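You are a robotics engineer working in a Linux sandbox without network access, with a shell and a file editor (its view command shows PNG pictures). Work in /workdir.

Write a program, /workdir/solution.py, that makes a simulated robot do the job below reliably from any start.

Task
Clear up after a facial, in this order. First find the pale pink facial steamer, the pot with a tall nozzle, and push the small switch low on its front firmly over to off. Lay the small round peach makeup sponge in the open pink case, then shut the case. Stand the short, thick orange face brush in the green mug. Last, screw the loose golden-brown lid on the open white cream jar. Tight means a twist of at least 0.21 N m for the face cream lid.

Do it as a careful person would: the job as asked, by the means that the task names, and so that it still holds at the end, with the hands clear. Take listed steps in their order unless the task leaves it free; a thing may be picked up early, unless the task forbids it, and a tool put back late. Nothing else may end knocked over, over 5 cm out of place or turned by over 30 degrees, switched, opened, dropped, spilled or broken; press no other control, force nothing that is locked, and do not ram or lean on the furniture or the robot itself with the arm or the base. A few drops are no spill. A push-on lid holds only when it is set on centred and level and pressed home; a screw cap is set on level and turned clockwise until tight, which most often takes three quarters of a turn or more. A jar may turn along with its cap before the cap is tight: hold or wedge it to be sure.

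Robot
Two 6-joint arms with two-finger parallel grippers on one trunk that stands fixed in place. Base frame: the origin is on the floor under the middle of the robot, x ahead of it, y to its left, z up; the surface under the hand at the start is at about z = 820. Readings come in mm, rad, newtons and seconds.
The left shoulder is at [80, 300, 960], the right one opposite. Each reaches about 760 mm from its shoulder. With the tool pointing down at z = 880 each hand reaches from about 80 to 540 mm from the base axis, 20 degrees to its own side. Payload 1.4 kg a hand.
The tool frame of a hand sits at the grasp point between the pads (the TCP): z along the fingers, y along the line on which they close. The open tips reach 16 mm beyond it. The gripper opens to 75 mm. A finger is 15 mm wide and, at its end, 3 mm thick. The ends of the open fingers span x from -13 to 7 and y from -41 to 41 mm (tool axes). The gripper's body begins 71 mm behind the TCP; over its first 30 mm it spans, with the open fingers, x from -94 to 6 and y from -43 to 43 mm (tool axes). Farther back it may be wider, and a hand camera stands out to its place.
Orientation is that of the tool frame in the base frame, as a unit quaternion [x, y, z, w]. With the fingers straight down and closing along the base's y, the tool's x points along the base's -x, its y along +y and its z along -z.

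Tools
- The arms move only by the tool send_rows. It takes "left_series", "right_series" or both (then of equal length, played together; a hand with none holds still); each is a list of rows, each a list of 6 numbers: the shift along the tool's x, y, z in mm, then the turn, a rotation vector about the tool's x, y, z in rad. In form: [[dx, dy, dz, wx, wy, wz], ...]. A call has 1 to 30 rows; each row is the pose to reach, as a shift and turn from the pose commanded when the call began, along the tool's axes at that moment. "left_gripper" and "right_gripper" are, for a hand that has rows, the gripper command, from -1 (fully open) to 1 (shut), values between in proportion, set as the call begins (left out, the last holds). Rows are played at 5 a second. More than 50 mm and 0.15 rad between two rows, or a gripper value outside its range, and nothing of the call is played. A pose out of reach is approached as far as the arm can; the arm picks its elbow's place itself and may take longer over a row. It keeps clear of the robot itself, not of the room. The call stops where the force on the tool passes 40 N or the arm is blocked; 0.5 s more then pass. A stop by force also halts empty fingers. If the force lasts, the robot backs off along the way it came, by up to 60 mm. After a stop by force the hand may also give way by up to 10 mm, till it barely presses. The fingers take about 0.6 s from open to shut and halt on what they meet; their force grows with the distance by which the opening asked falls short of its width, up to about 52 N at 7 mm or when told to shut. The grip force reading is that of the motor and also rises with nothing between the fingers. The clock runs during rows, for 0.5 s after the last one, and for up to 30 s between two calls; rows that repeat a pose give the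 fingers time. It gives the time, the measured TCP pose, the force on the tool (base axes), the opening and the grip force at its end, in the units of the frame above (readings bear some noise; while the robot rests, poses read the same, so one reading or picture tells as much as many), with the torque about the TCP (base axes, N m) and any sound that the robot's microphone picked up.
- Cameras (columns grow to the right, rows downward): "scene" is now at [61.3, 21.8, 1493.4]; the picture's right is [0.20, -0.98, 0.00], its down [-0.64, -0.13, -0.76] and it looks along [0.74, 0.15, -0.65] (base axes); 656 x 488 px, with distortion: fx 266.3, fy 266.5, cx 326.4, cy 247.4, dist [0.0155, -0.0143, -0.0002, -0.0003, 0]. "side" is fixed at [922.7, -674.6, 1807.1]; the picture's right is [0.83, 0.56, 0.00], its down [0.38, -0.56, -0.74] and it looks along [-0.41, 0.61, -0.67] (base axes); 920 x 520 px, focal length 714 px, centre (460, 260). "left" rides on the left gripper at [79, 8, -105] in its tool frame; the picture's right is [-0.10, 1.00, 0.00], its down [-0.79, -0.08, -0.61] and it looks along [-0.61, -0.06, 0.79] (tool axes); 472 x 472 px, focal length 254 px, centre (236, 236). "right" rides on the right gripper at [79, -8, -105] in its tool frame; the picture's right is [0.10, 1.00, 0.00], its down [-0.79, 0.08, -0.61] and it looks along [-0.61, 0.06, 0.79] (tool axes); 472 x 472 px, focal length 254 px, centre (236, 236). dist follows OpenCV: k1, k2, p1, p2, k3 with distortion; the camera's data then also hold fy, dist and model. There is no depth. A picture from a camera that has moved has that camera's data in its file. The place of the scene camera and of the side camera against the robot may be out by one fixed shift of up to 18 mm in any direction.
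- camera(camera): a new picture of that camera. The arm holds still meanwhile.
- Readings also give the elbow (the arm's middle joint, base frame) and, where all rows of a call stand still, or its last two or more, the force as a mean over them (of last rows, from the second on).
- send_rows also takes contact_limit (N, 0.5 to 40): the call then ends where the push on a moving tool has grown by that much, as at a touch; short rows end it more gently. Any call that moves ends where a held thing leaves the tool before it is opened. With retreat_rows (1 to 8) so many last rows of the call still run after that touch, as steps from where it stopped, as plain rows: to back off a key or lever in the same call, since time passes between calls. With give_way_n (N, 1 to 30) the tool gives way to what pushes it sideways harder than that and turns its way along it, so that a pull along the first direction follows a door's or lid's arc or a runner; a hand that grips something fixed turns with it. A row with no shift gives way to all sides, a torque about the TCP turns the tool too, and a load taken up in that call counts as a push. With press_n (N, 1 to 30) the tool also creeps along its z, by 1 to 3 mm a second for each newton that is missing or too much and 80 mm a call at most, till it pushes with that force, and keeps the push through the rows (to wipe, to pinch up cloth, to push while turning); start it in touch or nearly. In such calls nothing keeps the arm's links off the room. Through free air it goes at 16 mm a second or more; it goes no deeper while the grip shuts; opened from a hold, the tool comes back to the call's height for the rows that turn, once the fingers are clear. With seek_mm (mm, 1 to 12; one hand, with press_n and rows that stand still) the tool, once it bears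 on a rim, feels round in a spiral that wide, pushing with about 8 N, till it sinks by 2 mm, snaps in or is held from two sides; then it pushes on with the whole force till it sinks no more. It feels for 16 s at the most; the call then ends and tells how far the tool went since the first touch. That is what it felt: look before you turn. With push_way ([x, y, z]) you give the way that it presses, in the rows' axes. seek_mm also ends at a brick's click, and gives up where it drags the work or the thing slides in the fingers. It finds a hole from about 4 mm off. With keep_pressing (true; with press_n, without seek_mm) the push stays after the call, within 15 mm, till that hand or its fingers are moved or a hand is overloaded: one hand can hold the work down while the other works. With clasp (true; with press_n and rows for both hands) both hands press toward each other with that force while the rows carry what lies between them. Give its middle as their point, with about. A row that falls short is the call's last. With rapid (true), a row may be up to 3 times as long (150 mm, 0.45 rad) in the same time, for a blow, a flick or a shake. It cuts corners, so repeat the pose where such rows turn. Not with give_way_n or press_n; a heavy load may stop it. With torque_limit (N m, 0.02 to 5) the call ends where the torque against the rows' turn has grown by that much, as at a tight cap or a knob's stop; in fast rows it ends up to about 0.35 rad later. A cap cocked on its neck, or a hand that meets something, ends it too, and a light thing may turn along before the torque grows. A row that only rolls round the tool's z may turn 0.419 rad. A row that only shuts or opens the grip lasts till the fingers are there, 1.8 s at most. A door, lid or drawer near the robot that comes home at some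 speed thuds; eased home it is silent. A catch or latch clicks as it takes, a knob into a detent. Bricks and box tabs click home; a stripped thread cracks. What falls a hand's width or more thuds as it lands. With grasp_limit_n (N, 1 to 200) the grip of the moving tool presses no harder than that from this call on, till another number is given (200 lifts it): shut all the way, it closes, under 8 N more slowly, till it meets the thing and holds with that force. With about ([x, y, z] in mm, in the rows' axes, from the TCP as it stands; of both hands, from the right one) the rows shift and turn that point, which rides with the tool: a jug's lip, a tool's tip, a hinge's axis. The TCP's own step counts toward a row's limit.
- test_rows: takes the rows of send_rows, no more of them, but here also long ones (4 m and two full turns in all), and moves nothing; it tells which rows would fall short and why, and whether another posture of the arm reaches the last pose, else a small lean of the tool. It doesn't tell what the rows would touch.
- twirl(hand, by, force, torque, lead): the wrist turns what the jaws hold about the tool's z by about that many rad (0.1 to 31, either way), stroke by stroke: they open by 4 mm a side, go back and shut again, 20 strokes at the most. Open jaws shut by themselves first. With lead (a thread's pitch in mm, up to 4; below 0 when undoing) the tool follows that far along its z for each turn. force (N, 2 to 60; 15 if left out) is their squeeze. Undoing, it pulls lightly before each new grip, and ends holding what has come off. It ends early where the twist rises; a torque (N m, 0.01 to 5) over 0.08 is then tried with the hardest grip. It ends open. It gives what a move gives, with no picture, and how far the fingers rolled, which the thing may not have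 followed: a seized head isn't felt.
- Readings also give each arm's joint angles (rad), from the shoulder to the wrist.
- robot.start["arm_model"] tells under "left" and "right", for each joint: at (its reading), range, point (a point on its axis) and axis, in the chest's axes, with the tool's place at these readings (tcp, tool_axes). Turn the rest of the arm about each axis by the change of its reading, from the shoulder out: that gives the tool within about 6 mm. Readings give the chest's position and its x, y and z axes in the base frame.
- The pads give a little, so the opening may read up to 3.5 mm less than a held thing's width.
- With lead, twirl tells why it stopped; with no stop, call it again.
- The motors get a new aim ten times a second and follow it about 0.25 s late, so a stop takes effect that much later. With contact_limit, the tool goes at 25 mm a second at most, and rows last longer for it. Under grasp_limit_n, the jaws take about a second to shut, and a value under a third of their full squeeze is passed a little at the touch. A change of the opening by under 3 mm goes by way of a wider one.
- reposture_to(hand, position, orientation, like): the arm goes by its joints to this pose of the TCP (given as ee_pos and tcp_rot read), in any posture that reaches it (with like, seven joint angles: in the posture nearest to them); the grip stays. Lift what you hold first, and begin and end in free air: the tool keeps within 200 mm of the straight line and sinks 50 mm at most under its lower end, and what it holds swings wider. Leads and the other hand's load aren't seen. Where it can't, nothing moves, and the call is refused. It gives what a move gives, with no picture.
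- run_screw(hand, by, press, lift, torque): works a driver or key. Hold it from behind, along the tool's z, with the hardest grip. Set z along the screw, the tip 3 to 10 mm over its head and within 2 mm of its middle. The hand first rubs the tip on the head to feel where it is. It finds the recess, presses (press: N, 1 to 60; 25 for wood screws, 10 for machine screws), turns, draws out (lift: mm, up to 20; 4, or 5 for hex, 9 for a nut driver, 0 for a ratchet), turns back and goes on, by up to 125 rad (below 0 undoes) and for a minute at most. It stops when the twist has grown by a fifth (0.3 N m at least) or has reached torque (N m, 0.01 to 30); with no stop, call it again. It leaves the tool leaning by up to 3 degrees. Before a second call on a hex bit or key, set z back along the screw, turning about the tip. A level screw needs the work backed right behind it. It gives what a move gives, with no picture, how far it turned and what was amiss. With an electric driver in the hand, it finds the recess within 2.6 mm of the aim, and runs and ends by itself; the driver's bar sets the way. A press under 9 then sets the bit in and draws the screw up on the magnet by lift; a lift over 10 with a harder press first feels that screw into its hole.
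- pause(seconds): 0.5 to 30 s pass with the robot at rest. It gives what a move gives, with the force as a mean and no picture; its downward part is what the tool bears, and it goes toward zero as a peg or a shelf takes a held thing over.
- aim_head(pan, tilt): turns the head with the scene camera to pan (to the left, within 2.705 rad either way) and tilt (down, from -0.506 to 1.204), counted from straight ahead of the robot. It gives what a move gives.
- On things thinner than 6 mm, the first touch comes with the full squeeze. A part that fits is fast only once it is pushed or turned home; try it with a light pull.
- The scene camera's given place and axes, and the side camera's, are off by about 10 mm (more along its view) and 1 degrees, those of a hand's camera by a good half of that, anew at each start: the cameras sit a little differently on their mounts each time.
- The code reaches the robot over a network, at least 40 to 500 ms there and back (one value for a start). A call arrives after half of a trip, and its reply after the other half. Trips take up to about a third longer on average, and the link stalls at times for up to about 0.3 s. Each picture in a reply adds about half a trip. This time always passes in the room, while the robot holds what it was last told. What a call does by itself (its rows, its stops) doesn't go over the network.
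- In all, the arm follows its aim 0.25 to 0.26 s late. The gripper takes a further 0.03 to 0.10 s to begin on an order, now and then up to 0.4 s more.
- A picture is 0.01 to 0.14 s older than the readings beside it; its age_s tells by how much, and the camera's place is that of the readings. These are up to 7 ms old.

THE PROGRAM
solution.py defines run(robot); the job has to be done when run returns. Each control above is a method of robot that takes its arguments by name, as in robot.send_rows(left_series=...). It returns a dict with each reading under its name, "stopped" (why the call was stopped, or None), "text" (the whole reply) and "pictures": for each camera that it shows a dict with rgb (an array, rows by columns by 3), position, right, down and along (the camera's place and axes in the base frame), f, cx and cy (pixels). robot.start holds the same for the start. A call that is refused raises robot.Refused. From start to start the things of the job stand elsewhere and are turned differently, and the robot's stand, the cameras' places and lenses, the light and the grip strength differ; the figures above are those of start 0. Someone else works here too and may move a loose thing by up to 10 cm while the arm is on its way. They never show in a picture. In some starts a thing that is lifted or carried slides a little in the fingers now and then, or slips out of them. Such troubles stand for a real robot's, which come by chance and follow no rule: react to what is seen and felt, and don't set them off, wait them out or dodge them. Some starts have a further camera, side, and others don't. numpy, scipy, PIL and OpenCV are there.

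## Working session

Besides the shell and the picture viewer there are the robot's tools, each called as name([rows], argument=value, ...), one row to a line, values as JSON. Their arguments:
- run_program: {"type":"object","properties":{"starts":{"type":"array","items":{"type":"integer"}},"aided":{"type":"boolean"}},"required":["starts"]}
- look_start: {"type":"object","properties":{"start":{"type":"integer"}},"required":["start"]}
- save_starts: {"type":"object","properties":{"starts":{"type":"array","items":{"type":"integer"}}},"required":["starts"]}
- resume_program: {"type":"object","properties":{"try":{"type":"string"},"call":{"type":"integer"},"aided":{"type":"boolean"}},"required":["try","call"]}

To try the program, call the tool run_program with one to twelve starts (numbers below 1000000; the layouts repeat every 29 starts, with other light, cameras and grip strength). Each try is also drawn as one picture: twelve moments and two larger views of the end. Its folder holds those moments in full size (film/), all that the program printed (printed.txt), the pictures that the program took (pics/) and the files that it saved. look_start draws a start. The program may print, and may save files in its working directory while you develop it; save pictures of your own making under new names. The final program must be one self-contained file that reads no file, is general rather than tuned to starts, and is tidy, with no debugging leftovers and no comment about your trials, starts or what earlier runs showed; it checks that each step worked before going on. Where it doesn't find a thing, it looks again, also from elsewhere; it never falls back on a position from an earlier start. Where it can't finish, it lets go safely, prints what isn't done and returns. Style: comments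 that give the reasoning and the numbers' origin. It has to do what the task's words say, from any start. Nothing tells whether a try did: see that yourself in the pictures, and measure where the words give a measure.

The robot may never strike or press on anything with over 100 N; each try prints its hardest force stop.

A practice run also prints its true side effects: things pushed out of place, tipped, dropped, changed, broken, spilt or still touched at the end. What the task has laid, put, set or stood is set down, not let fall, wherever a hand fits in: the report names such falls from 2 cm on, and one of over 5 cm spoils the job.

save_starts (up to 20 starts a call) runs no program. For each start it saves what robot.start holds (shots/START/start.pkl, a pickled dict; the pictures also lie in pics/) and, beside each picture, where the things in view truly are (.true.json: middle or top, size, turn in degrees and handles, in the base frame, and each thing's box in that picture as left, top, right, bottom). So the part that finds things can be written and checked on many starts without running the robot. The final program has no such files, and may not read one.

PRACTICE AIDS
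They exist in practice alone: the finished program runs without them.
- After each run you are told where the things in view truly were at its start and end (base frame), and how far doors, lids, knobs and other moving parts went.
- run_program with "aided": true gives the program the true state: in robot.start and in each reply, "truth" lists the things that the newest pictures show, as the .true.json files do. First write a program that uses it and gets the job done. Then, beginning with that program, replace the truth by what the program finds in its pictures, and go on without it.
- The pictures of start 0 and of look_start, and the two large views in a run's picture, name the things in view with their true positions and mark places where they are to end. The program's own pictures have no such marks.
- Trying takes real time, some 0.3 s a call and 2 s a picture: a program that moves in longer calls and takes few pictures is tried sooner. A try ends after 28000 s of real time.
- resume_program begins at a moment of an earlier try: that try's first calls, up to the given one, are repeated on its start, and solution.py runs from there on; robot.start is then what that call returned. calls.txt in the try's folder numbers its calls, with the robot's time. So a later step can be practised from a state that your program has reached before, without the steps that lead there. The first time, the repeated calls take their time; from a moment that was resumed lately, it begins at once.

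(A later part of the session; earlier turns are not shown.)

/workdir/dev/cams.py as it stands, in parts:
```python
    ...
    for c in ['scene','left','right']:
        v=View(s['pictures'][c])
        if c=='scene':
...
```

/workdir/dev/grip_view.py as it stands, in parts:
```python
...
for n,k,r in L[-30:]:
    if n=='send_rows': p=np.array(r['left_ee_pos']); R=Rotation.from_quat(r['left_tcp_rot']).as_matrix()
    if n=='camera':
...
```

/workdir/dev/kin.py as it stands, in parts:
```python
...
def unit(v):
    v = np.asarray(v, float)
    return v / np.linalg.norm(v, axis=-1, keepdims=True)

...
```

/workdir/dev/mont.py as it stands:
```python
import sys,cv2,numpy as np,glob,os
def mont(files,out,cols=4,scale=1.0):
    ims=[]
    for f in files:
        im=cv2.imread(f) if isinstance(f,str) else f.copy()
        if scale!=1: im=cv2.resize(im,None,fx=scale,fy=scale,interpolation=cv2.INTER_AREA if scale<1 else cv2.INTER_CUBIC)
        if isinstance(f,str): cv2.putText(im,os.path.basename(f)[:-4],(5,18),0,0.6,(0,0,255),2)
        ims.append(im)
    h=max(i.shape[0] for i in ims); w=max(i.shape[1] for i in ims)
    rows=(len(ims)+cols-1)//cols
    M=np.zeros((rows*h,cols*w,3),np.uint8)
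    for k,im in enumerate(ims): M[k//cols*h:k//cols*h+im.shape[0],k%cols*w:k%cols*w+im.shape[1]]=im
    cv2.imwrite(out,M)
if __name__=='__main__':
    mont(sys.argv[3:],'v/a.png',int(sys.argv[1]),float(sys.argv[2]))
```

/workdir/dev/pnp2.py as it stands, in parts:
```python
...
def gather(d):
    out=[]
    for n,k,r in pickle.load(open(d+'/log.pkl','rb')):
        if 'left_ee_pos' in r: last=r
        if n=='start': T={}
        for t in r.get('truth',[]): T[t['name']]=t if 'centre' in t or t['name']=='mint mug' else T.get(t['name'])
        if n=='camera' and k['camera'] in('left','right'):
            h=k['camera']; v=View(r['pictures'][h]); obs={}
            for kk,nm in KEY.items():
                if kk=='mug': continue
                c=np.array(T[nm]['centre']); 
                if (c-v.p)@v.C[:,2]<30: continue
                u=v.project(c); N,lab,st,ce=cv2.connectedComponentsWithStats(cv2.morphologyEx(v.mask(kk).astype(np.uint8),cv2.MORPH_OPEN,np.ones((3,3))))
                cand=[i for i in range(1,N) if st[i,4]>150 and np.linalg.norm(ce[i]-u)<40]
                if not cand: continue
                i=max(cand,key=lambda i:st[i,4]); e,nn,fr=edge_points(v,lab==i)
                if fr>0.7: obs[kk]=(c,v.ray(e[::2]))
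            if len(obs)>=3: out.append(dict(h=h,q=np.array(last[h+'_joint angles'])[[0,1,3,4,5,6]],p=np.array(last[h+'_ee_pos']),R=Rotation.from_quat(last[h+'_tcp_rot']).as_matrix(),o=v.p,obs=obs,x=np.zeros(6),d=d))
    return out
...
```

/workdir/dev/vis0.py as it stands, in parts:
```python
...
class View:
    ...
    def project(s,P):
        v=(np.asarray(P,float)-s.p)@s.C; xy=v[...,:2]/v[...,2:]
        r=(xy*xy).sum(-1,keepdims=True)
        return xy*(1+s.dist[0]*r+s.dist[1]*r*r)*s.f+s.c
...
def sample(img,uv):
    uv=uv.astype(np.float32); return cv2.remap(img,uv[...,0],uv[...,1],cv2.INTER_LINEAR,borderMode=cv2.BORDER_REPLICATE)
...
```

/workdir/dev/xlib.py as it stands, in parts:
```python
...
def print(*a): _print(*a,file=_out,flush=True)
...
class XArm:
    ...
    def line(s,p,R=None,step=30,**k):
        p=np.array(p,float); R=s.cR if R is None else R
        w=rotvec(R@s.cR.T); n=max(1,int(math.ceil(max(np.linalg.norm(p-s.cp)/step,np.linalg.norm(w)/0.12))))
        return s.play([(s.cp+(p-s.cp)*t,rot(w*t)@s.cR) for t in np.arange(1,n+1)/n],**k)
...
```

```bash
cd /workdir; d=$(ls -d runs/* | tail -1); grep -v "^left_\|^chest\|^head\|elbow\|joint angles\|tcp_rot" $d/out.txt | sed 's/right cmd//; s/ w 0.0 None.*//; s/  */ /g' | cut -c1-330
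```

```text
 [ 367.1 -302.8 1004.4] err [ 1. -1.3 -7.1] [-0.08 0.71 -0.35] dq [-0.18 0.73 0.9 -0.83 0.1 0.1 ] F [3.7, 1.5, -0.2] [-0.07, 0.01, -0.03] w 75.0 None 1.6 []
 [ 400. -200. 900.] err [-4.4 -4.2 0.2] [ 0.11 0.02 -0.17] dq [-0.49 -1.25 1.89 -0.67 -0.22 -0.26] F [-5.4, -2.2, -0.1] [-0.04, 0.03, 0.01]
repeat
 [ 400. -200. 900.] err [-4.3 -4.3 0.3] [ 0.11 0.02 -0.17] dq [-0.49 -1.25 1.89 -0.67 -0.22 -0.26] F [-4.8, -1.8, -1.1] [0.0, 0.03, 0.0]
 [ 400. -200. 900.] err [-4.3 -4.2 0.3] [ 0.11 0.02 -0.17] dq [-0.49 -1.25 1.89 -0.67 -0.22 -0.26] F [-4.4, -1.7, -0.4] [0.0, 0.06, 0.0]
 [ 400. -200. 900.] err [-4.2 -4.2 0.3] [ 0.11 0.02 -0.17] dq [-0.49 -1.25 1.89 -0.67 -0.22 -0.26] F [-4.4, -0.9, -0.7] [0.01, -0.01, -0.03]
steps 2
 [ 400. -200. 901.5] err [-0.8 -3.9 0.2] [ 0.28 -0.31 -0.28] dq [-0.55 -0.84 1.22 -0.82 -0.22 -0.26] F [-7.3, -1.2, -1.8] [0.02, 0.0, -0.09]
 [ 400. -200. 903.] err [-0.4 -2.7 1.1] [ 0.3 -0.42 -0.17] dq [-0.49 -0.78 0.89 -0.61 -0.22 -0.26] F [-4.8, -2.2, -1.5] [0.02, -0.03, 0.03]
 [ 400. -200. 904.5] err [-1.1 -2.7 0. ] [ 0.26 -0.19 -0.17] dq [-0.49 -0.71 1.14 -0.7 -0.22 -0.26] F [-3.9, -1.1, -1.4] [-0.04, -0.04, 0.02]
 [ 400. -200. 906.] err [-0.7 -2.7 -0.5] [ 0.26 -0.19 -0.17] dq [-0.49 -0.65 1.11 -0.73 -0.22 -0.26] F [-3.4, -1.6, -1.9] [-0.02, -0.04, 0.02]
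 [ 400. -200. 907.5] err [-0.7 -2.1 0.8] [ 0.26 -0.19 -0.05] dq [-0.37 -0.59 0.74 -0.47 -0.22 -0.26] F [-4.9, -1.9, -1.9] [-0.01, -0.06, -0.01]
 [ 400. -200. 909.] err [-0.5 -1.8 1. ] [ 0.28 -0.31 -0.05] dq [-0.26 -0.54 0.6 -0.38 -0.22 -0.2 ] F [-0.6, 0.0, -0.4] [-0.01, -0.06, 0.0]
 [ 400. -200. 907.5] err [-0.3 -1.6 2.3] [ 0.28 -0.31 -0.05] dq [-0.26 -0.59 0.34 -0.12 -0.22 -0.2 ] F [-1.1, -1.0, 0.7] [-0.03, 0.03, 0.02]
 [ 400. -200. 906.] err [ 0. -1.5 3.6] [ 0.3 -0.42 -0.05] dq [-0.26 -0.65 0.08 0.08 -0.22 -0.2 ] F [0.6, 0.2, 0.6] [0.01, 0.09, 0.02]
 [ 400. -200. 904.5] err [ 0.1 -1.2 4.2] [ 0.3 -0.42 -0.05] dq [-0.26 -0.71 0.06 0.1 -0.22 -0.2 ] F [0.2, -0.3, 1.3] [0.0, 0.06, 0.03]
 [ 400. -200. 903.] err [ 0.9 -1.1 5.2] [ 0.43 -0.52 -0.05] dq [-0.26 -0.78 -0.08 0.19 -0.22 -0.2 ] F [-0.3, -1.4, 1.2] [-0.02, 0.02, 0.0]
 [ 400. -200. 901.5] err [ 1. -0.1 5.7] [ 0.46 -0.74 -0.05] dq [-0.2 -0.84 -0.16 0.22 -0.22 -0.08] F [-0.5, -0.9, 1.6] [-0.01, 0.06, 0.02]
 [ 400. -200. 900.] err [ 0.5 -0.7 4.8] [ 0.33 -0.65 -0.05] dq [-0.2 -0.85 0.11 0.01 -0.22 -0.08] F [-4.2, -1.2, 0.8] [-0.01, 0.01, 0.02]
steps 0
 [ 401.5 -200. 900. ] err [-1.5 -0.5 2.5] [ 0.26 -0.19 -0.05] dq [-0.14 -0.77 0.61 -0.16 -0.22 -0.02] F [-3.3, -1.2, -0.2] [-0.04, -0.01, 0.01]
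 [ 403. -200. 900.] err [-1.2 -0.8 2. ] [ 0.28 -0.31 -0.05] dq [-0.14 -0.75 0.59 -0.22 -0.22 0.04] F [-5.5, -2.3, -0.4] [0.03, -0.01, -0.01]
 [ 404.5 -200. 900. ] err [-1.1 -0.9 2.4] [ 0.3 -0.42 -0.17] dq [-0.19 -0.91 0.69 -0.28 -0.22 -0.02] F [-6.5, -1.0, -0.8] [-0.01, -0.01, 0.0]
 [ 406. -200. 900.] err [-1.5 -0.4 2.3] [ 0.3 -0.42 -0.17] dq [-0.02 -0.95 0.8 -0.4 -0.22 0.04] F [-3.3, -1.0, -0.5] [0.02, -0.04, 0.0]
 [ 407.5 -200. 900. ] err [-0.5 0.3 1.6] [ 0.3 -0.42 -0.17] dq [ 0.04 -0.65 0.62 -0.47 -0.22 0.1 ] F [-5.7, -1.0, -0.7] [0.0, -0.03, -0.01]
 [ 409. -200. 900.] err [-0.4 0.9 2.5] [ 0.31 -0.53 -0.17] dq [ 0.1 -0.8 0.5 -0.37 -0.22 0.16] F [-5.5, -2.2, -1.5] [0.02, -0.04, 0.01]
 [ 407.5 -200. 900. ] err [1.1 1.1 2.6] [ 0.31 -0.53 -0.17] dq [ 0.04 -0.47 -0.01 -0.24 -0.22 0.1 ] F [0.5, -1.0, 0.4] [0.01, 0.05, 0.0]
 [ 406. -200. 900.] err [1. 1.2 1.9] [ 0.28 -0.31 -0.05] dq [ 0.04 -0.14 -0.18 -0.06 -0.22 0.16] F [5.3, 1.5, 1.3] [-0.03, 0.01, 0.0]
 [ 404.5 -200. 900. ] err [1.5 0.5 0.8] [ 0.24 -0.08 -0.05] dq [-0.08 0.18 -0.4 0.12 -0.22 0.1 ] F [1.7, 0.3, 1.0] [0.0, 0.01, 0.0]
 [ 403. -200. 900.] err [-0.4 -0.4 -1.9] [ 0.03 0.58 -0.05] dq [-0.14 0.45 -0.1 0.18 -0.22 0.04] F [4.1, 1.2, 0.8] [-0.02, 0.02, 0.03]
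 [ 401.5 -200. 900. ] err [-0.4 -0.7 -2.5] [ 0.03 0.58 -0.05] dq [-0.14 0.55 -0.02 0.07 -0.22 -0.02] F [5.5, 0.4, 0.3] [0.01, 0.03, 0.04]
 [ 400. -200. 900.] err [ 0. -0.5 -2.2] [0.03 0.58 0.06] dq [-0.2 0.58 -0.29 0.24 -0.11 -0.08] F [0.3, -0.7, -0.5] [0.05, 0.0, 0.09]
steps 1
 [ 400. -198.5 900. ] err [ 0. -2. -2.1] [0.03 0.58 0.06] dq [-0.41 0.49 -0.14 0.19 -0.22 -0.29] F [4.4, -0.1, 1.0] [0.03, 0.03, 0.02]
 [ 400. -197. 900.] err [-0.8 -1.3 -2. ] [0.03 0.58 0.06] dq [-0.21 0.39 0.01 0.14 -0.22 -0.27] F [1.1, -1.3, -0.4] [-0.04, -0.02, 0.0]
 [ 400. -195.5 900. ] err [-0.8 -1.8 -1.7] [0.03 0.58 0.06] dq [-0.3 0.29 0.16 0.09 -0.22 -0.42] F [1.8, 0.4, -0.5] [0.0, 0.02, 0.03]
 [ 400. -194. 900.] err [-1.6 -1.9 -1.7] [0.03 0.58 0.06] dq [-0.28 0.19 0.31 0.09 -0.22 -0.28] F [-2.6, -0.8, -0.9] [0.01, -0.01, 0.02]
 [ 400. -192.5 900. ] err [-0.9 -1.5 -1.1] [0.06 0.36 0.06] dq [-0.31 0.09 0.24 -0.02 -0.22 -0.31] F [-2.3, -1.0, -0.3] [0.04, -0.04, 0.02]
 [ 400. -191. 900.] err [-0.6 -1.5 -0.6] [ 0.19 0.26 -0.05] dq [-0.23 -0.01 0.22 -0.08 -0.22 -0.34] F [-6.0, -3.1, -1.7] [0.0, 0.0, 0.1]
 [ 400. -192.5 900. ] err [-0.6 -0.5 -0.5] [ 0.19 0.26 -0.05] dq [-0.08 0.09 0.06 0.04 -0.22 -0.14] F [-4.8, -2.7, -1.3] [0.03, -0.03, -0.04]
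 [ 400. -194. 900.] err [-0.2 0.2 -0.8] [ 0.19 0.26 -0.17] dq [ 0.01 0.19 -0.09 0.03 -0.22 0.07] F [-0.1, 0.1, 0.3] [0.0, 0.0, -0.01]
 [ 400. -195.5 900. ] err [ 0.2 1.3 -0.8] [ 0.21 0.15 -0.17] dq [ 0.1 0.29 -0.13 -0.03 -0.22 0.21] F [2.4, 1.1, 0.6] [0.04, 0.04, -0.01]
 [ 400. -197. 900.] err [ 0.3 2.1 -0.8] [ 0.1 0.13 -0.05] dq [ 0.13 0.39 -0.28 0.02 -0.22 0.3 ] F [0.9, 0.9, 1.0] [-0.04, 0.08, -0.02]
 [ 400. -198.5 900. ] err [ 0.3 1.4 -1.7] [ 0.08 0.24 -0.05] dq [ 0.11 0.49 -0.26 -0.04 -0.22 0.22] F [2.8, 1.9, 1.5] [-0.01, 0.08, -0.05]
 [ 400. -200. 900.] err [-0.6 1. -2.7] [ 0.03 0.58 -0.05] dq [ 0.14 0.58 -0.12 0.01 -0.22 0.2 ] F [2.9, 1.1, 0.2] [-0.03, 0.04, -0.03]
iterate [420, -220, 880]
 [ 420. -220. 880.] err [-2.3 -0.7 1. ] [ 0.08 0.24 -0.05] dq [-0.01 -0.4 0.53 0.12 -0.11 0.05] F [-4.1, -0.5, -0.5] [-0.01, 0.04, -0.08]
 [ 422.3 -219.3 879. ] err [-0.8 -0.5 2.1] [ 0.21 0.15 -0.22] dq [-0.21 -0.2 -0.1 0.31 -0.24 0.02] F [-5.6, -1.0, -0.2] [-0.01, -0.02, -0.05]
 left [1.5 0.2 1.1] [ 0.13 -0.1 -0.17]
 [ 420.8 -219.5 877.9] err [2.1 0.2 3. ] [ 0.18 -0.44 -0.16] dq [-0.06 -0.16 -0.52 0.16 -0.06 0.05] F [1.8, 0.1, 1.7] [0.03, 0.0, -0.02]
 left [2.9 0.7 0.9] [-0.03 -0.58 0.06]
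 [ 417.9 -220.2 877. ] err [2.7 0.4 2.4] [ 0.08 -0.57 -0.1 ] dq [ 0.01 -0.09 -0.53 0.06 0.05 0.06] F [2.1, 0.6, 1.0] [0.02, -0.01, 0.0]
 left [ 0.6 0.2 -0.6] [-0.1 -0.13 0.06]
 [ 417.3 -220.4 877.6] err [2.2 0.4 1.1] [-0.05 -0.47 -0.04] dq [ 0.08 -0.02 -0.35 -0.12 0.17 0.07] F [1.6, -0.1, 1.1] [0.03, 0.01, -0.03]
 left [-0.5 0. -1.3] [-0.13 0.1 0.06]
 [ 417.8 -220.4 878.9] err [ 1.1 -0.2 0.1] [-0.19 -0.26 0.02] dq [ 0.03 0.06 -0.16 -0.1 0.27 0.07] F [0.7, 0.3, 1.0] [-0.03, 0.0, -0.03]
 left [-1.1 -0.6 -1. ] [-0.15 0.21 0.06]
iterate [380, -180, 900]
 [ 380. -180. 900.] err [ 2. 0.2 -1.8] [ 0.03 -0.23 0.19] dq [-0.06 0.36 -0.06 -0.45 0.01 -0.28] F [5.5, 1.3, 0.2] [0.04, 0.0, 0.03]
 [ 378. -180.2 901.8] err [ 0.2 -0.9 -2.8] [-0.18 0.44 0.25] dq [-0.09 0.6 -0.13 0.01 -0.06 -0.28] F [3.5, 1.0, -0.1] [0.03, 0.01, 0.02]
 left [-1.8 -1.1 -1. ] [-0.22 0.66 0.06]
 [ 379.8 -179.1 902.8] err [-0.5 -0.8 -2.5] [-0.2 0.55 0.2 ] dq [-0.04 0.52 -0.16 0.19 0.03 -0.23] F [8.4, 3.1, 0.4] [0.04, 0.07, -0.03]
 left [-0.7 0.1 0.3] [-0.02 0.11 -0.05]
 [ 380.5 -179.2 902.5] err [-1.1 -0.8 -2.2] [-0.22 0.66 0.14] dq [-0.01 0.48 -0.14 0.33 0.01 -0.14] F [2.5, 1.3, 0.1] [0.0, 0.0, 0.02]
 left [-0.6 0. 0.3] [-0.02 0.11 -0.05]
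 [ 381.1 -179.2 902.2] err [-1.3 -0.6 -2. ] [-0.22 0.66 0.09] dq [ 0.01 0.44 -0.15 0.36 -0.02 -0.08] F [0.4, 0.3, -0.2] [0.0, -0.01, 0.0]
 left [-0.2 0.2 0.2] [ 0. 0. -0.05]
 [ 381.3 -179.4 902. ] err [-1.5 -0.4 -1.7] [-0.22 0.66 0.04] dq [ 0.04 0.41 -0.14 0.39 -0.02 0.01] F [0.8, 0.5, 0.2] [0.01, 0.01, 0.02]
 left [-0.2 0.2 0.3] [ 0. 0. -0.05]
iterate [440, -230, 860]
 [ 440. -230. 860.] err [ 1.4 -0.2 3.2] [-0.04 -0.47 -0.39] dq [-0.01 -0.36 -0.16 0.09 0.12 0.4 ] F [-8.7, -2.1, -0.2] [-0.01, -0.06, -0.04]
 [ 438.6 -229.8 856.8] err [ 2.4 -0.1 3. ] [ 0.07 -0.45 -0.45] dq [-0.06 -0.19 -0.53 0.23 0.03 0.23] F [-0.4, 0.5, -0.1] [-0.02, 0.02, -0.08]
 left [ 1. 0.1 -0.2] [ 0.11 0.02 -0.05]
 [ 437.6 -229.9 857. ] err [3.2 0.3 2.7] [ 0.18 -0.44 -0.14] dq [-0.06 0.05 -0.89 0.34 -0.09 0.1 ] F [1.6, 0.6, 0.7] [-0.01, 0.02, -0.04]
 left [ 0.8 0.4 -0.3] [0.11 0.02 0.3 ]
 [ 436.8 -230.3 857.3] err [2.1 0.6 1.3] [ 0.13 -0.1 0.16] dq [-0.04 0.25 -0.76 0.35 -0.2 -0.18] F [2.0, -0.1, 0.7] [0.0, 0.03, 0.02]
 left [-1.1 0.3 -1.4] [-0.05 0.34 0.3 ]
 [ 437.9 -230.6 858.7] err [ 0.9 0.4 -0.3] [0.08 0.24 0.22] dq [-0.01 0.45 -0.58 0.44 -0.21 -0.17] F [-0.4, -0.2, -0.5] [-0.01, 0.0, 0.02]
 left [-1.2 -0.2 -1.6] [-0.05 0.34 0.06]
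 [ 439.1 -230.4 860.3] err [-0.3 0.3 -2.9] [0.16 0.49 0.05] dq [-0. 0.61 -0.25 0.05 -0.23 -0.05] F [2.9, 1.1, -0.4] [0.02, -0.01, 0.02]
 left [-1.2 -0.1 -2.6] [ 0.08 0.24 -0.17]
touch
 [ 420. -220. 860.] err [-1.1 -2.5 -4.3] [-0.07 0.45 -0.05] dq [-0.3 0.39 0.48 -0.44 -0.11 -0.24] F [-0.3, 0.2, 0.4] [0.03, -0.01, 0.0]
 [ 420. -220. 815.] err [-1.3 -2.1 40.5] [ 0.03 0.58 -0.05] dq [-0.3 -3.3 -4.26 8.03 -0.11 -0.24] F [-6.8, -1.9, -0.3] [0.04, -0.01, 0.03] w 0.0 stopped in row 1 (right hand): the force on the tool changed by as much as was asked; the commanded pose now lies on the row's line, as far along as the tool got 49.8 []
clock: 49.8
right_ee_pos: [418.7, -222.1, 855.5]
right_wrist_force: [-6.8, -1.9, -0.3]
right_ft_torque: [0.04, -0.01, 0.03]
right_width: 0.0
right_finger_force: 35.0
right joints allow a turn about the tool's z of: [2.094, -1.92]
stopped in row 1 (right hand): the force on the tool changed by as much as was asked; the commanded pose now lies on the row's line, as far along as the tool got
at [ 418.7 -222.1 855.5]
 [ 418.7 -222.1 855.5] err [0.9 0.3 0. ] [ 0.05 -0.34 -0. ] dq [ 0.01 -0.09 0.09 -0.31 0.05 0.02] F [1.1, -0.3, 0.5] [0.01, 0.03, 0.01]
 [ 418.7 -222.1 885.5] err [-2.6 1. -4.6] [-0.07 0.45 0. ] dq [ 0.18 0.18 0.88 -0.58 0.05 0.25] F [0.9, -0.5, -3.1] [0.0, -0.05, 0.03]
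 [ 420. -220. 860.] err [4.5 1.7 8.7] [ 0.43 -1.32 0.06] dq [ 0.1 -0.82 -0.84 0.36 -0.11 0.05] F [-4.6, -0.9, 1.0] [0.0, 0.04, -0.02]
 [ 420. -220. 815.] err [ 7. 2.6 21.5] [ 0.61 -1.76 0.06] dq [ 0.1 -2.15 -1.85 2.13 -0.11 0.05] F [0.0, -0.5, 0.6] [-0.03, 0.08, -0.01] w 0.0 stopped in row 9 (right hand): the force on the tool changed by as much as was asked; the commanded pose now lies on the row's line, as far along as the tool got 54.5 []
clock: 54.5
right_ee_pos: [427.0, -217.4, 836.5]
right_wrist_force: [0.0, -0.5, 0.6]
right_ft_torque: [-0.03, 0.08, -0.01]
right_width: 0.0
right_finger_force: 35.1
right joints allow a turn about the tool's z of: [2.094, -1.92]
stopped in row 9 (right hand): the force on the tool changed by as much as was asked; the commanded pose now lies on the row's line, as far along as the tool got
at [ 427. -217.4 836.5]
 [ 427. -217.4 836.5] err [ 0. 0. -0.1] [0. 0. 0.] dq [ 0.04 -0.01 0.17 -0.18 0.09 0.04] F [-0.3, -0.2, 0.5] [0.02, 0.01, 0.0]
 [ 427. -217.4 866.5] err [-1.7 -0.6 -8.7] [-0.25 0.89 0. ] dq [ 0.04 1.04 0.44 -0.64 0.09 0.04] F [-0.9, 0.1, -2.7] [0.01, 0.01, -0.01]
 [ 420. -220. 860.] err [ 3.1 0.4 -3. ] [ 0.16 -0.32 -0.17] dq [-0.13 0.56 -0.26 -0.73 -0.11 0.05] F [3.9, 1.5, 0.4] [-0.02, -0.02, -0.02]
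 [ 420. -220. 815.] err [ 2.9 0.1 20.3] [ 0.28 -1.12 -0.17] dq [-0.13 -2.26 -1.28 2.47 -0.11 0.05] F [-4.4, -0.4, 10.4] [0.0, 0.0, 0.02]
at [ 422.9 -219.9 835.3]
 [ 422.9 -219.9 835.3] err [0. 0.1 0.1] [0. 0. 0.] dq [-0.02 0.07 0.02 -0. -0.08 -0.02] F [-1.3, 0.2, 9.1] [-0.02, 0.0, -0.02]
 [ 422.9 -219.9 865.3] err [ -6.4 -0.9 -23.9] [-0.27 1.81 0.12] dq [-0.02 2.2 2.58 -2.81 -0.08 -0.02] F [-3.3, -1.2, -2.5] [-0.02, -0.02, 0.0]
press
 [ 420. -220. 850.] err [ -0.3 1.1 -14.3] [0.11 0.02 0.06] dq [ 0.1 1.16 1.55 -2.69 -0.11 0.05] F [-6.3, -1.9, 2.7] [0.06, -0.08, -0.04]
 [ 420. -220. 850.] err [ 0.4 0.6 -14.9] [ 0.11 0.02 -0.05] dq [-0.01 1.27 1.55 -2.92 -0.11 0.05] F [0.4, -0.4, 11.9] [0.0, 0.02, -0.02]
clock: 65.3
right_ee_pos: [420.4, -219.4, 835.1]
right_wrist_force: [0.4, -0.4, 11.9]
right_mean force: [0.0, -0.08, 10.11]
right_ft_torque: [0.0, 0.02, -0.02]
right_width: 0.0
right_finger_force: 35.1
right joints allow a turn about the tool's z of: [2.094, -1.92]
 [ 420.4 -219.4 835.1] err [0. 0. 0.] [0. 0. 0.] dq [-0.03 -0.02 0.09 -0.16 0.01 -0.03] F [1.1, 0.2, 11.2] [-0.03, 0.04, -0.03]
 [ 420.4 -219.4 865.1] err [ -5.2 -1. -23.3] [-0.34 1.46 0.11] dq [ 0.08 2.11 2.58 -3.11 0.01 -0.03] F [-4.3, -1.2, -0.6] [-0.01, 0.0, 0.01]
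 [ 420. -220. 850.] err [ -0.7 0.5 -14.5] [0.08 0.24 0.06] dq [ 0.1 1.27 1.44 -2.52 -0.11 0.05] F [3.3, 1.2, 5.2] [-0.01, 0.09, -0.01]
 [ 420. -220. 850.] err [ -0.9 0.7 -15.9] [-0.19 -0.26 0.06] dq [ 0.27 0.93 2.36 -3.49 0.3 0.27] F [2.1, -0.1, 24.3] [0.03, 0.12, -0.02]
clock: 71.4
right_ee_pos: [419.1, -219.3, 834.1]
right_wrist_force: [2.1, -0.1, 24.3]
right_mean force: [3.21, 0.6, 20.15]
right_ft_torque: [0.03, 0.12, -0.02]
right_width: 0.0
right_finger_force: 35.0
right joints allow a turn about the tool's z of: [2.094, -1.92]
 [ 419.1 -219.3 834.1] err [0. 0. 0.] [0. 0. 0.] dq [ 0.04 -0. 0.07 -0.07 0.05 0.11] F [1.6, -0.2, 23.5] [0.03, 0.18, -0.02]
 [ 419.1 -219.3 864.1] err [ -0.1 0.2 -28.9] [0. 0. 0.] dq [ 0.04 2.11 3.44 -5.66 0.05 -0.01] F [1.6, 0.2, 10.3] [-0.02, 0.07, 0.05]
plain push
 [ 420. -220. 850.] err [ -0.6 -0.2 -15.4] [-0.18 -0.37 -0.05] dq [ 0.1 0.87 2.36 -3.38 0.3 0.16] F [2.4, 1.5, 17.6] [0.02, 0.0, -0.03]
 [ 420. -220. 844.] err [-0.6 -0.2 -9.6] [-0.19 -0.26 -0.05] dq [ 0.1 0.41 1.67 -2.35 0.3 0.16] F [1.1, 0.1, 19.9] [0.06, 0.03, -0.02]
 [ 420. -220. 841.] err [-0.6 -0.2 -6.7] [-0.19 -0.26 -0.05] dq [ 0.1 0.17 1.34 -1.78 0.3 0.16] F [0.1, 1.1, 21.6] [0.05, 0.03, -0.04]
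 [ 420. -220. 838.] err [-0.6 -0.2 -3.9] [-0.19 -0.26 -0.05] dq [ 0.1 -0.02 1.02 -1.21 0.3 0.16] F [0.1, 0.8, 22.7] [0.03, 0.09, -0.02]
 [ 420. -220. 835.] err [-0.5 -0.5 -0.9] [-0.19 -0.26 -0.05] dq [ 0.1 -0.27 0.71 -0.65 0.3 0.16] F [0.2, 1.2, 23.5] [0.01, 0.07, -0.02]
 [ 420. -220. 832.] err [-0.7 -0.4 1.9] [-0.19 -0.26 -0.05] dq [ 0.1 -0.53 0.4 -0.09 0.3 0.16] F [0.2, 0.5, 24.9] [0.03, 0.1, -0.03]
 [ 420. -220. 829.] err [-0.7 -0.4 4.8] [-0.19 -0.26 -0.05] dq [ 0.1 -0.79 0.11 0.47 0.3 0.16] F [-0.5, -0.1, 26.7] [-0.01, 0.11, -0.02]
 [ 420. -220. 826.] err [-0.7 -0.5 7.7] [-0.19 -0.26 -0.17] dq [ 0.1 -1.06 -0.18 0.91 0.3 0.16] F [-2.0, 1.2, 27.6] [0.05, 0.11, -0.01]
 [ 420. -220. 823.] err [-0.9 -0.5 10.4] [-0.19 -0.26 -0.17] dq [ 0.1 -1.33 -0.34 1.47 0.3 0.16] F [-0.6, -0.7, 28.8] [0.04, 0.14, -0.04]
 [ 420. -220. 820.] err [-2.3 -1.1 12.4] [-0.34 -0.05 -0.17] dq [ 0.1 -1.61 -0.33 1.96 0.3 0.16] F [0.1, 0.6, 30.7] [0.03, 0.1, -0.04]
 [ 420. -220. 817.] err [-3.1 -0.4 13.4] [-0.39 0.29 -0.05] dq [ 0.16 -1.5 -0.7 2.51 0.3 0.16] F [-0.2, 0.4, 30.5] [0.03, 0.08, -0.04]
 [ 420. -220. 814.] err [-3.1 -0.5 15.5] [-0.41 0.4 -0.05] dq [ 0.16 -1.67 -0.96 3.05 0.3 0.16] F [-1.3, -0.6, 31.5] [0.05, 0.03, -0.01]
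 [ 420. -220. 811.] err [-2.8 -0.4 18.3] [-0.41 0.4 -0.05] dq [ 0.16 -1.86 -1.32 3.6 0.3 0.27] F [-3.9, -1.1, 32.5] [0.05, 0.04, -0.01]
 [ 420. -220. 870.] err [ -0.7 -0.3 -34.5] [-0.23 -0.03 -0.05] dq [ 0.1 2.41 4.26 -6.71 0.18 0.16] F [-5.7, -2.0, 6.3] [-0.01, 0.06, 0.01]
```

```bash
cd /workdir
cat > dev/g2.py <<'E'
from vis0 import *
from mont import mont
L=pickle.load(open('runs/005_start0/log.pkl','rb'))
items=[]
for n,k,r in L[-30:]:
    if n=='send_rows': p=np.array(r['left_ee_pos']); R=Rotation.from_quat(r['left_tcp_rot']).as_matrix()
    if n=='camera': items.append((View(r['pictures'][k['camera']]),p,R))
def ortho(i,plane,off):
    v,p,R=items[i]; a=np.arange(-150,130,1/2.8); z=np.arange(-230,50,1/2.8); A,Z=np.meshgrid(a,z)
    P=np.stack([A,0*A+off,Z] if plane=='x' else [0*A+off,A,Z],-1)
    im=sample(v.rgb,v.project(p+P@R.T))[...,::-1]; im=(255*(im/255)**.55).astype(np.uint8).copy()
    for t in range(-140,130,20): u=int((t+150)*2.8); cv2.line(im,(u,0),(u,800),(0,0,255) if t==0 else (255,120,0),1); cv2.putText(im,str(t),(u,12),0,.4,(0,0,200))
    for t in range(-220,50,20): u=int((t+230)*2.8); cv2.line(im,(0,u),(800,u),(0,0,255) if t==0 else (255,120,0),1); cv2.putText(im,str(t),(0,u),0,.4,(0,0,200))
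    print(R.T@unit(v.p-p))
    return im
mont([ortho(16,'x',0),ortho(14,'x',0),ortho(13,'y',-20),ortho(18,'y',-20)],'v/a.png',2)
E
python3 dev/g2.py
```

```text
[ 0.52 -0.72 -0.45]
[-0.54  0.71 -0.45]
[-0.56  0.17  0.81]
[-0.88  0.13 -0.45]
```

View /workdir/v/a.png

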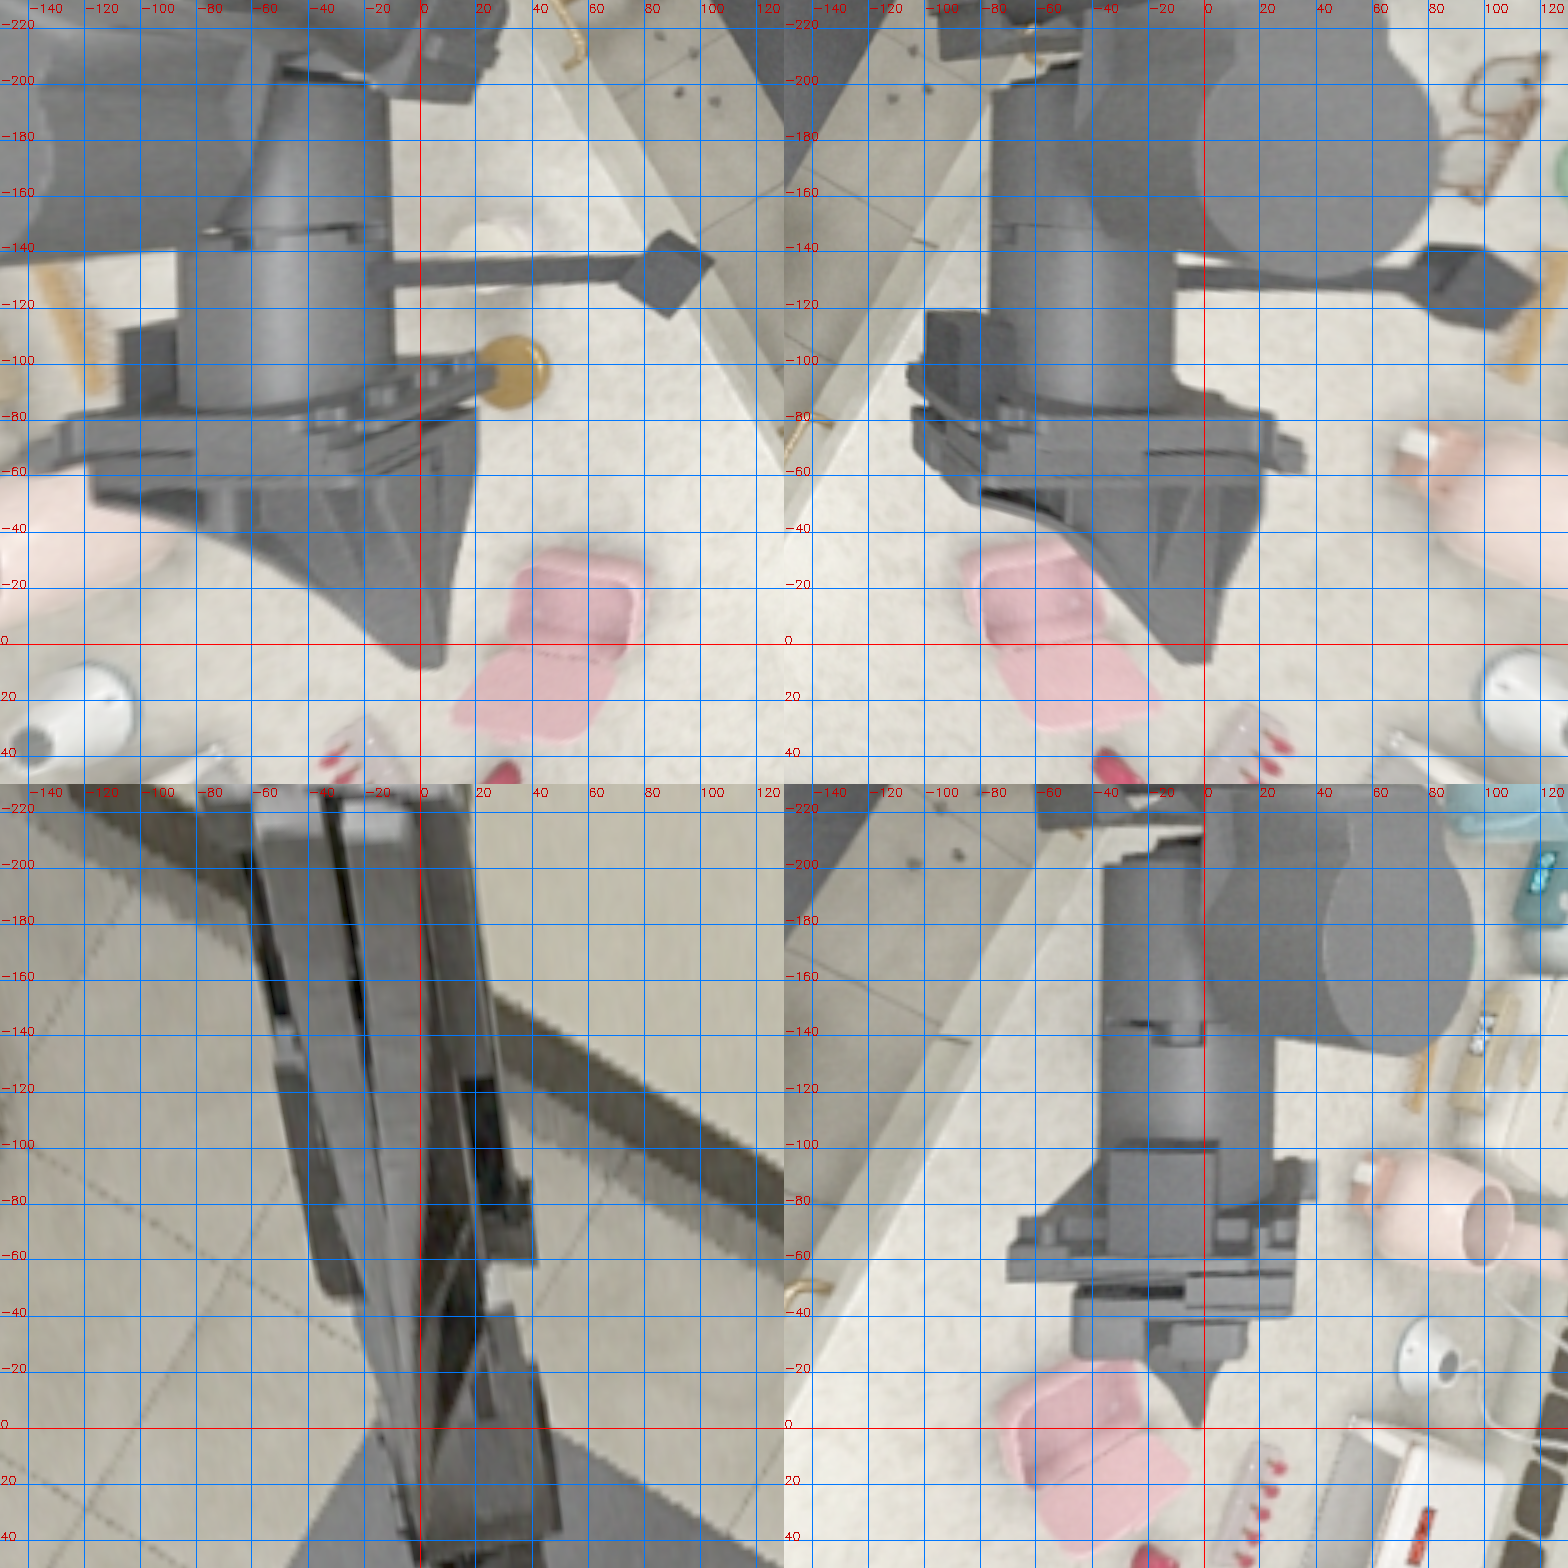

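```bash
cd /workdir; python3 -c "
import sys; sys.path.insert(0,'dev')
from mont import *
def c(f,x,y,s): return cv2.resize(cv2.imread(f)[y:y+s,x:x+s],(500,500),interpolation=cv2.INTER_CUBIC)
r='runs/003_start0/pics/'
mont([c(r+'030_left.png',195,55,125),c(r+'025_left.png',235,120,110),c('shots/13/pics/000_left.png',215,185,140),c('shots/19/pics/000_left.png',15,60,180),c(r+'015_left.png',125,150,120),c('shots/18/pics/000_left.png',0,230,110),c('runs/005_start4/pics/048_left.png',20,70,170),c('runs/005_start4/pics/020_left.png',20,220,130),c('shots/12/pics/000_left.png',230,125,240)],'v/a.png',3)
"
```

```text
(no output)
```

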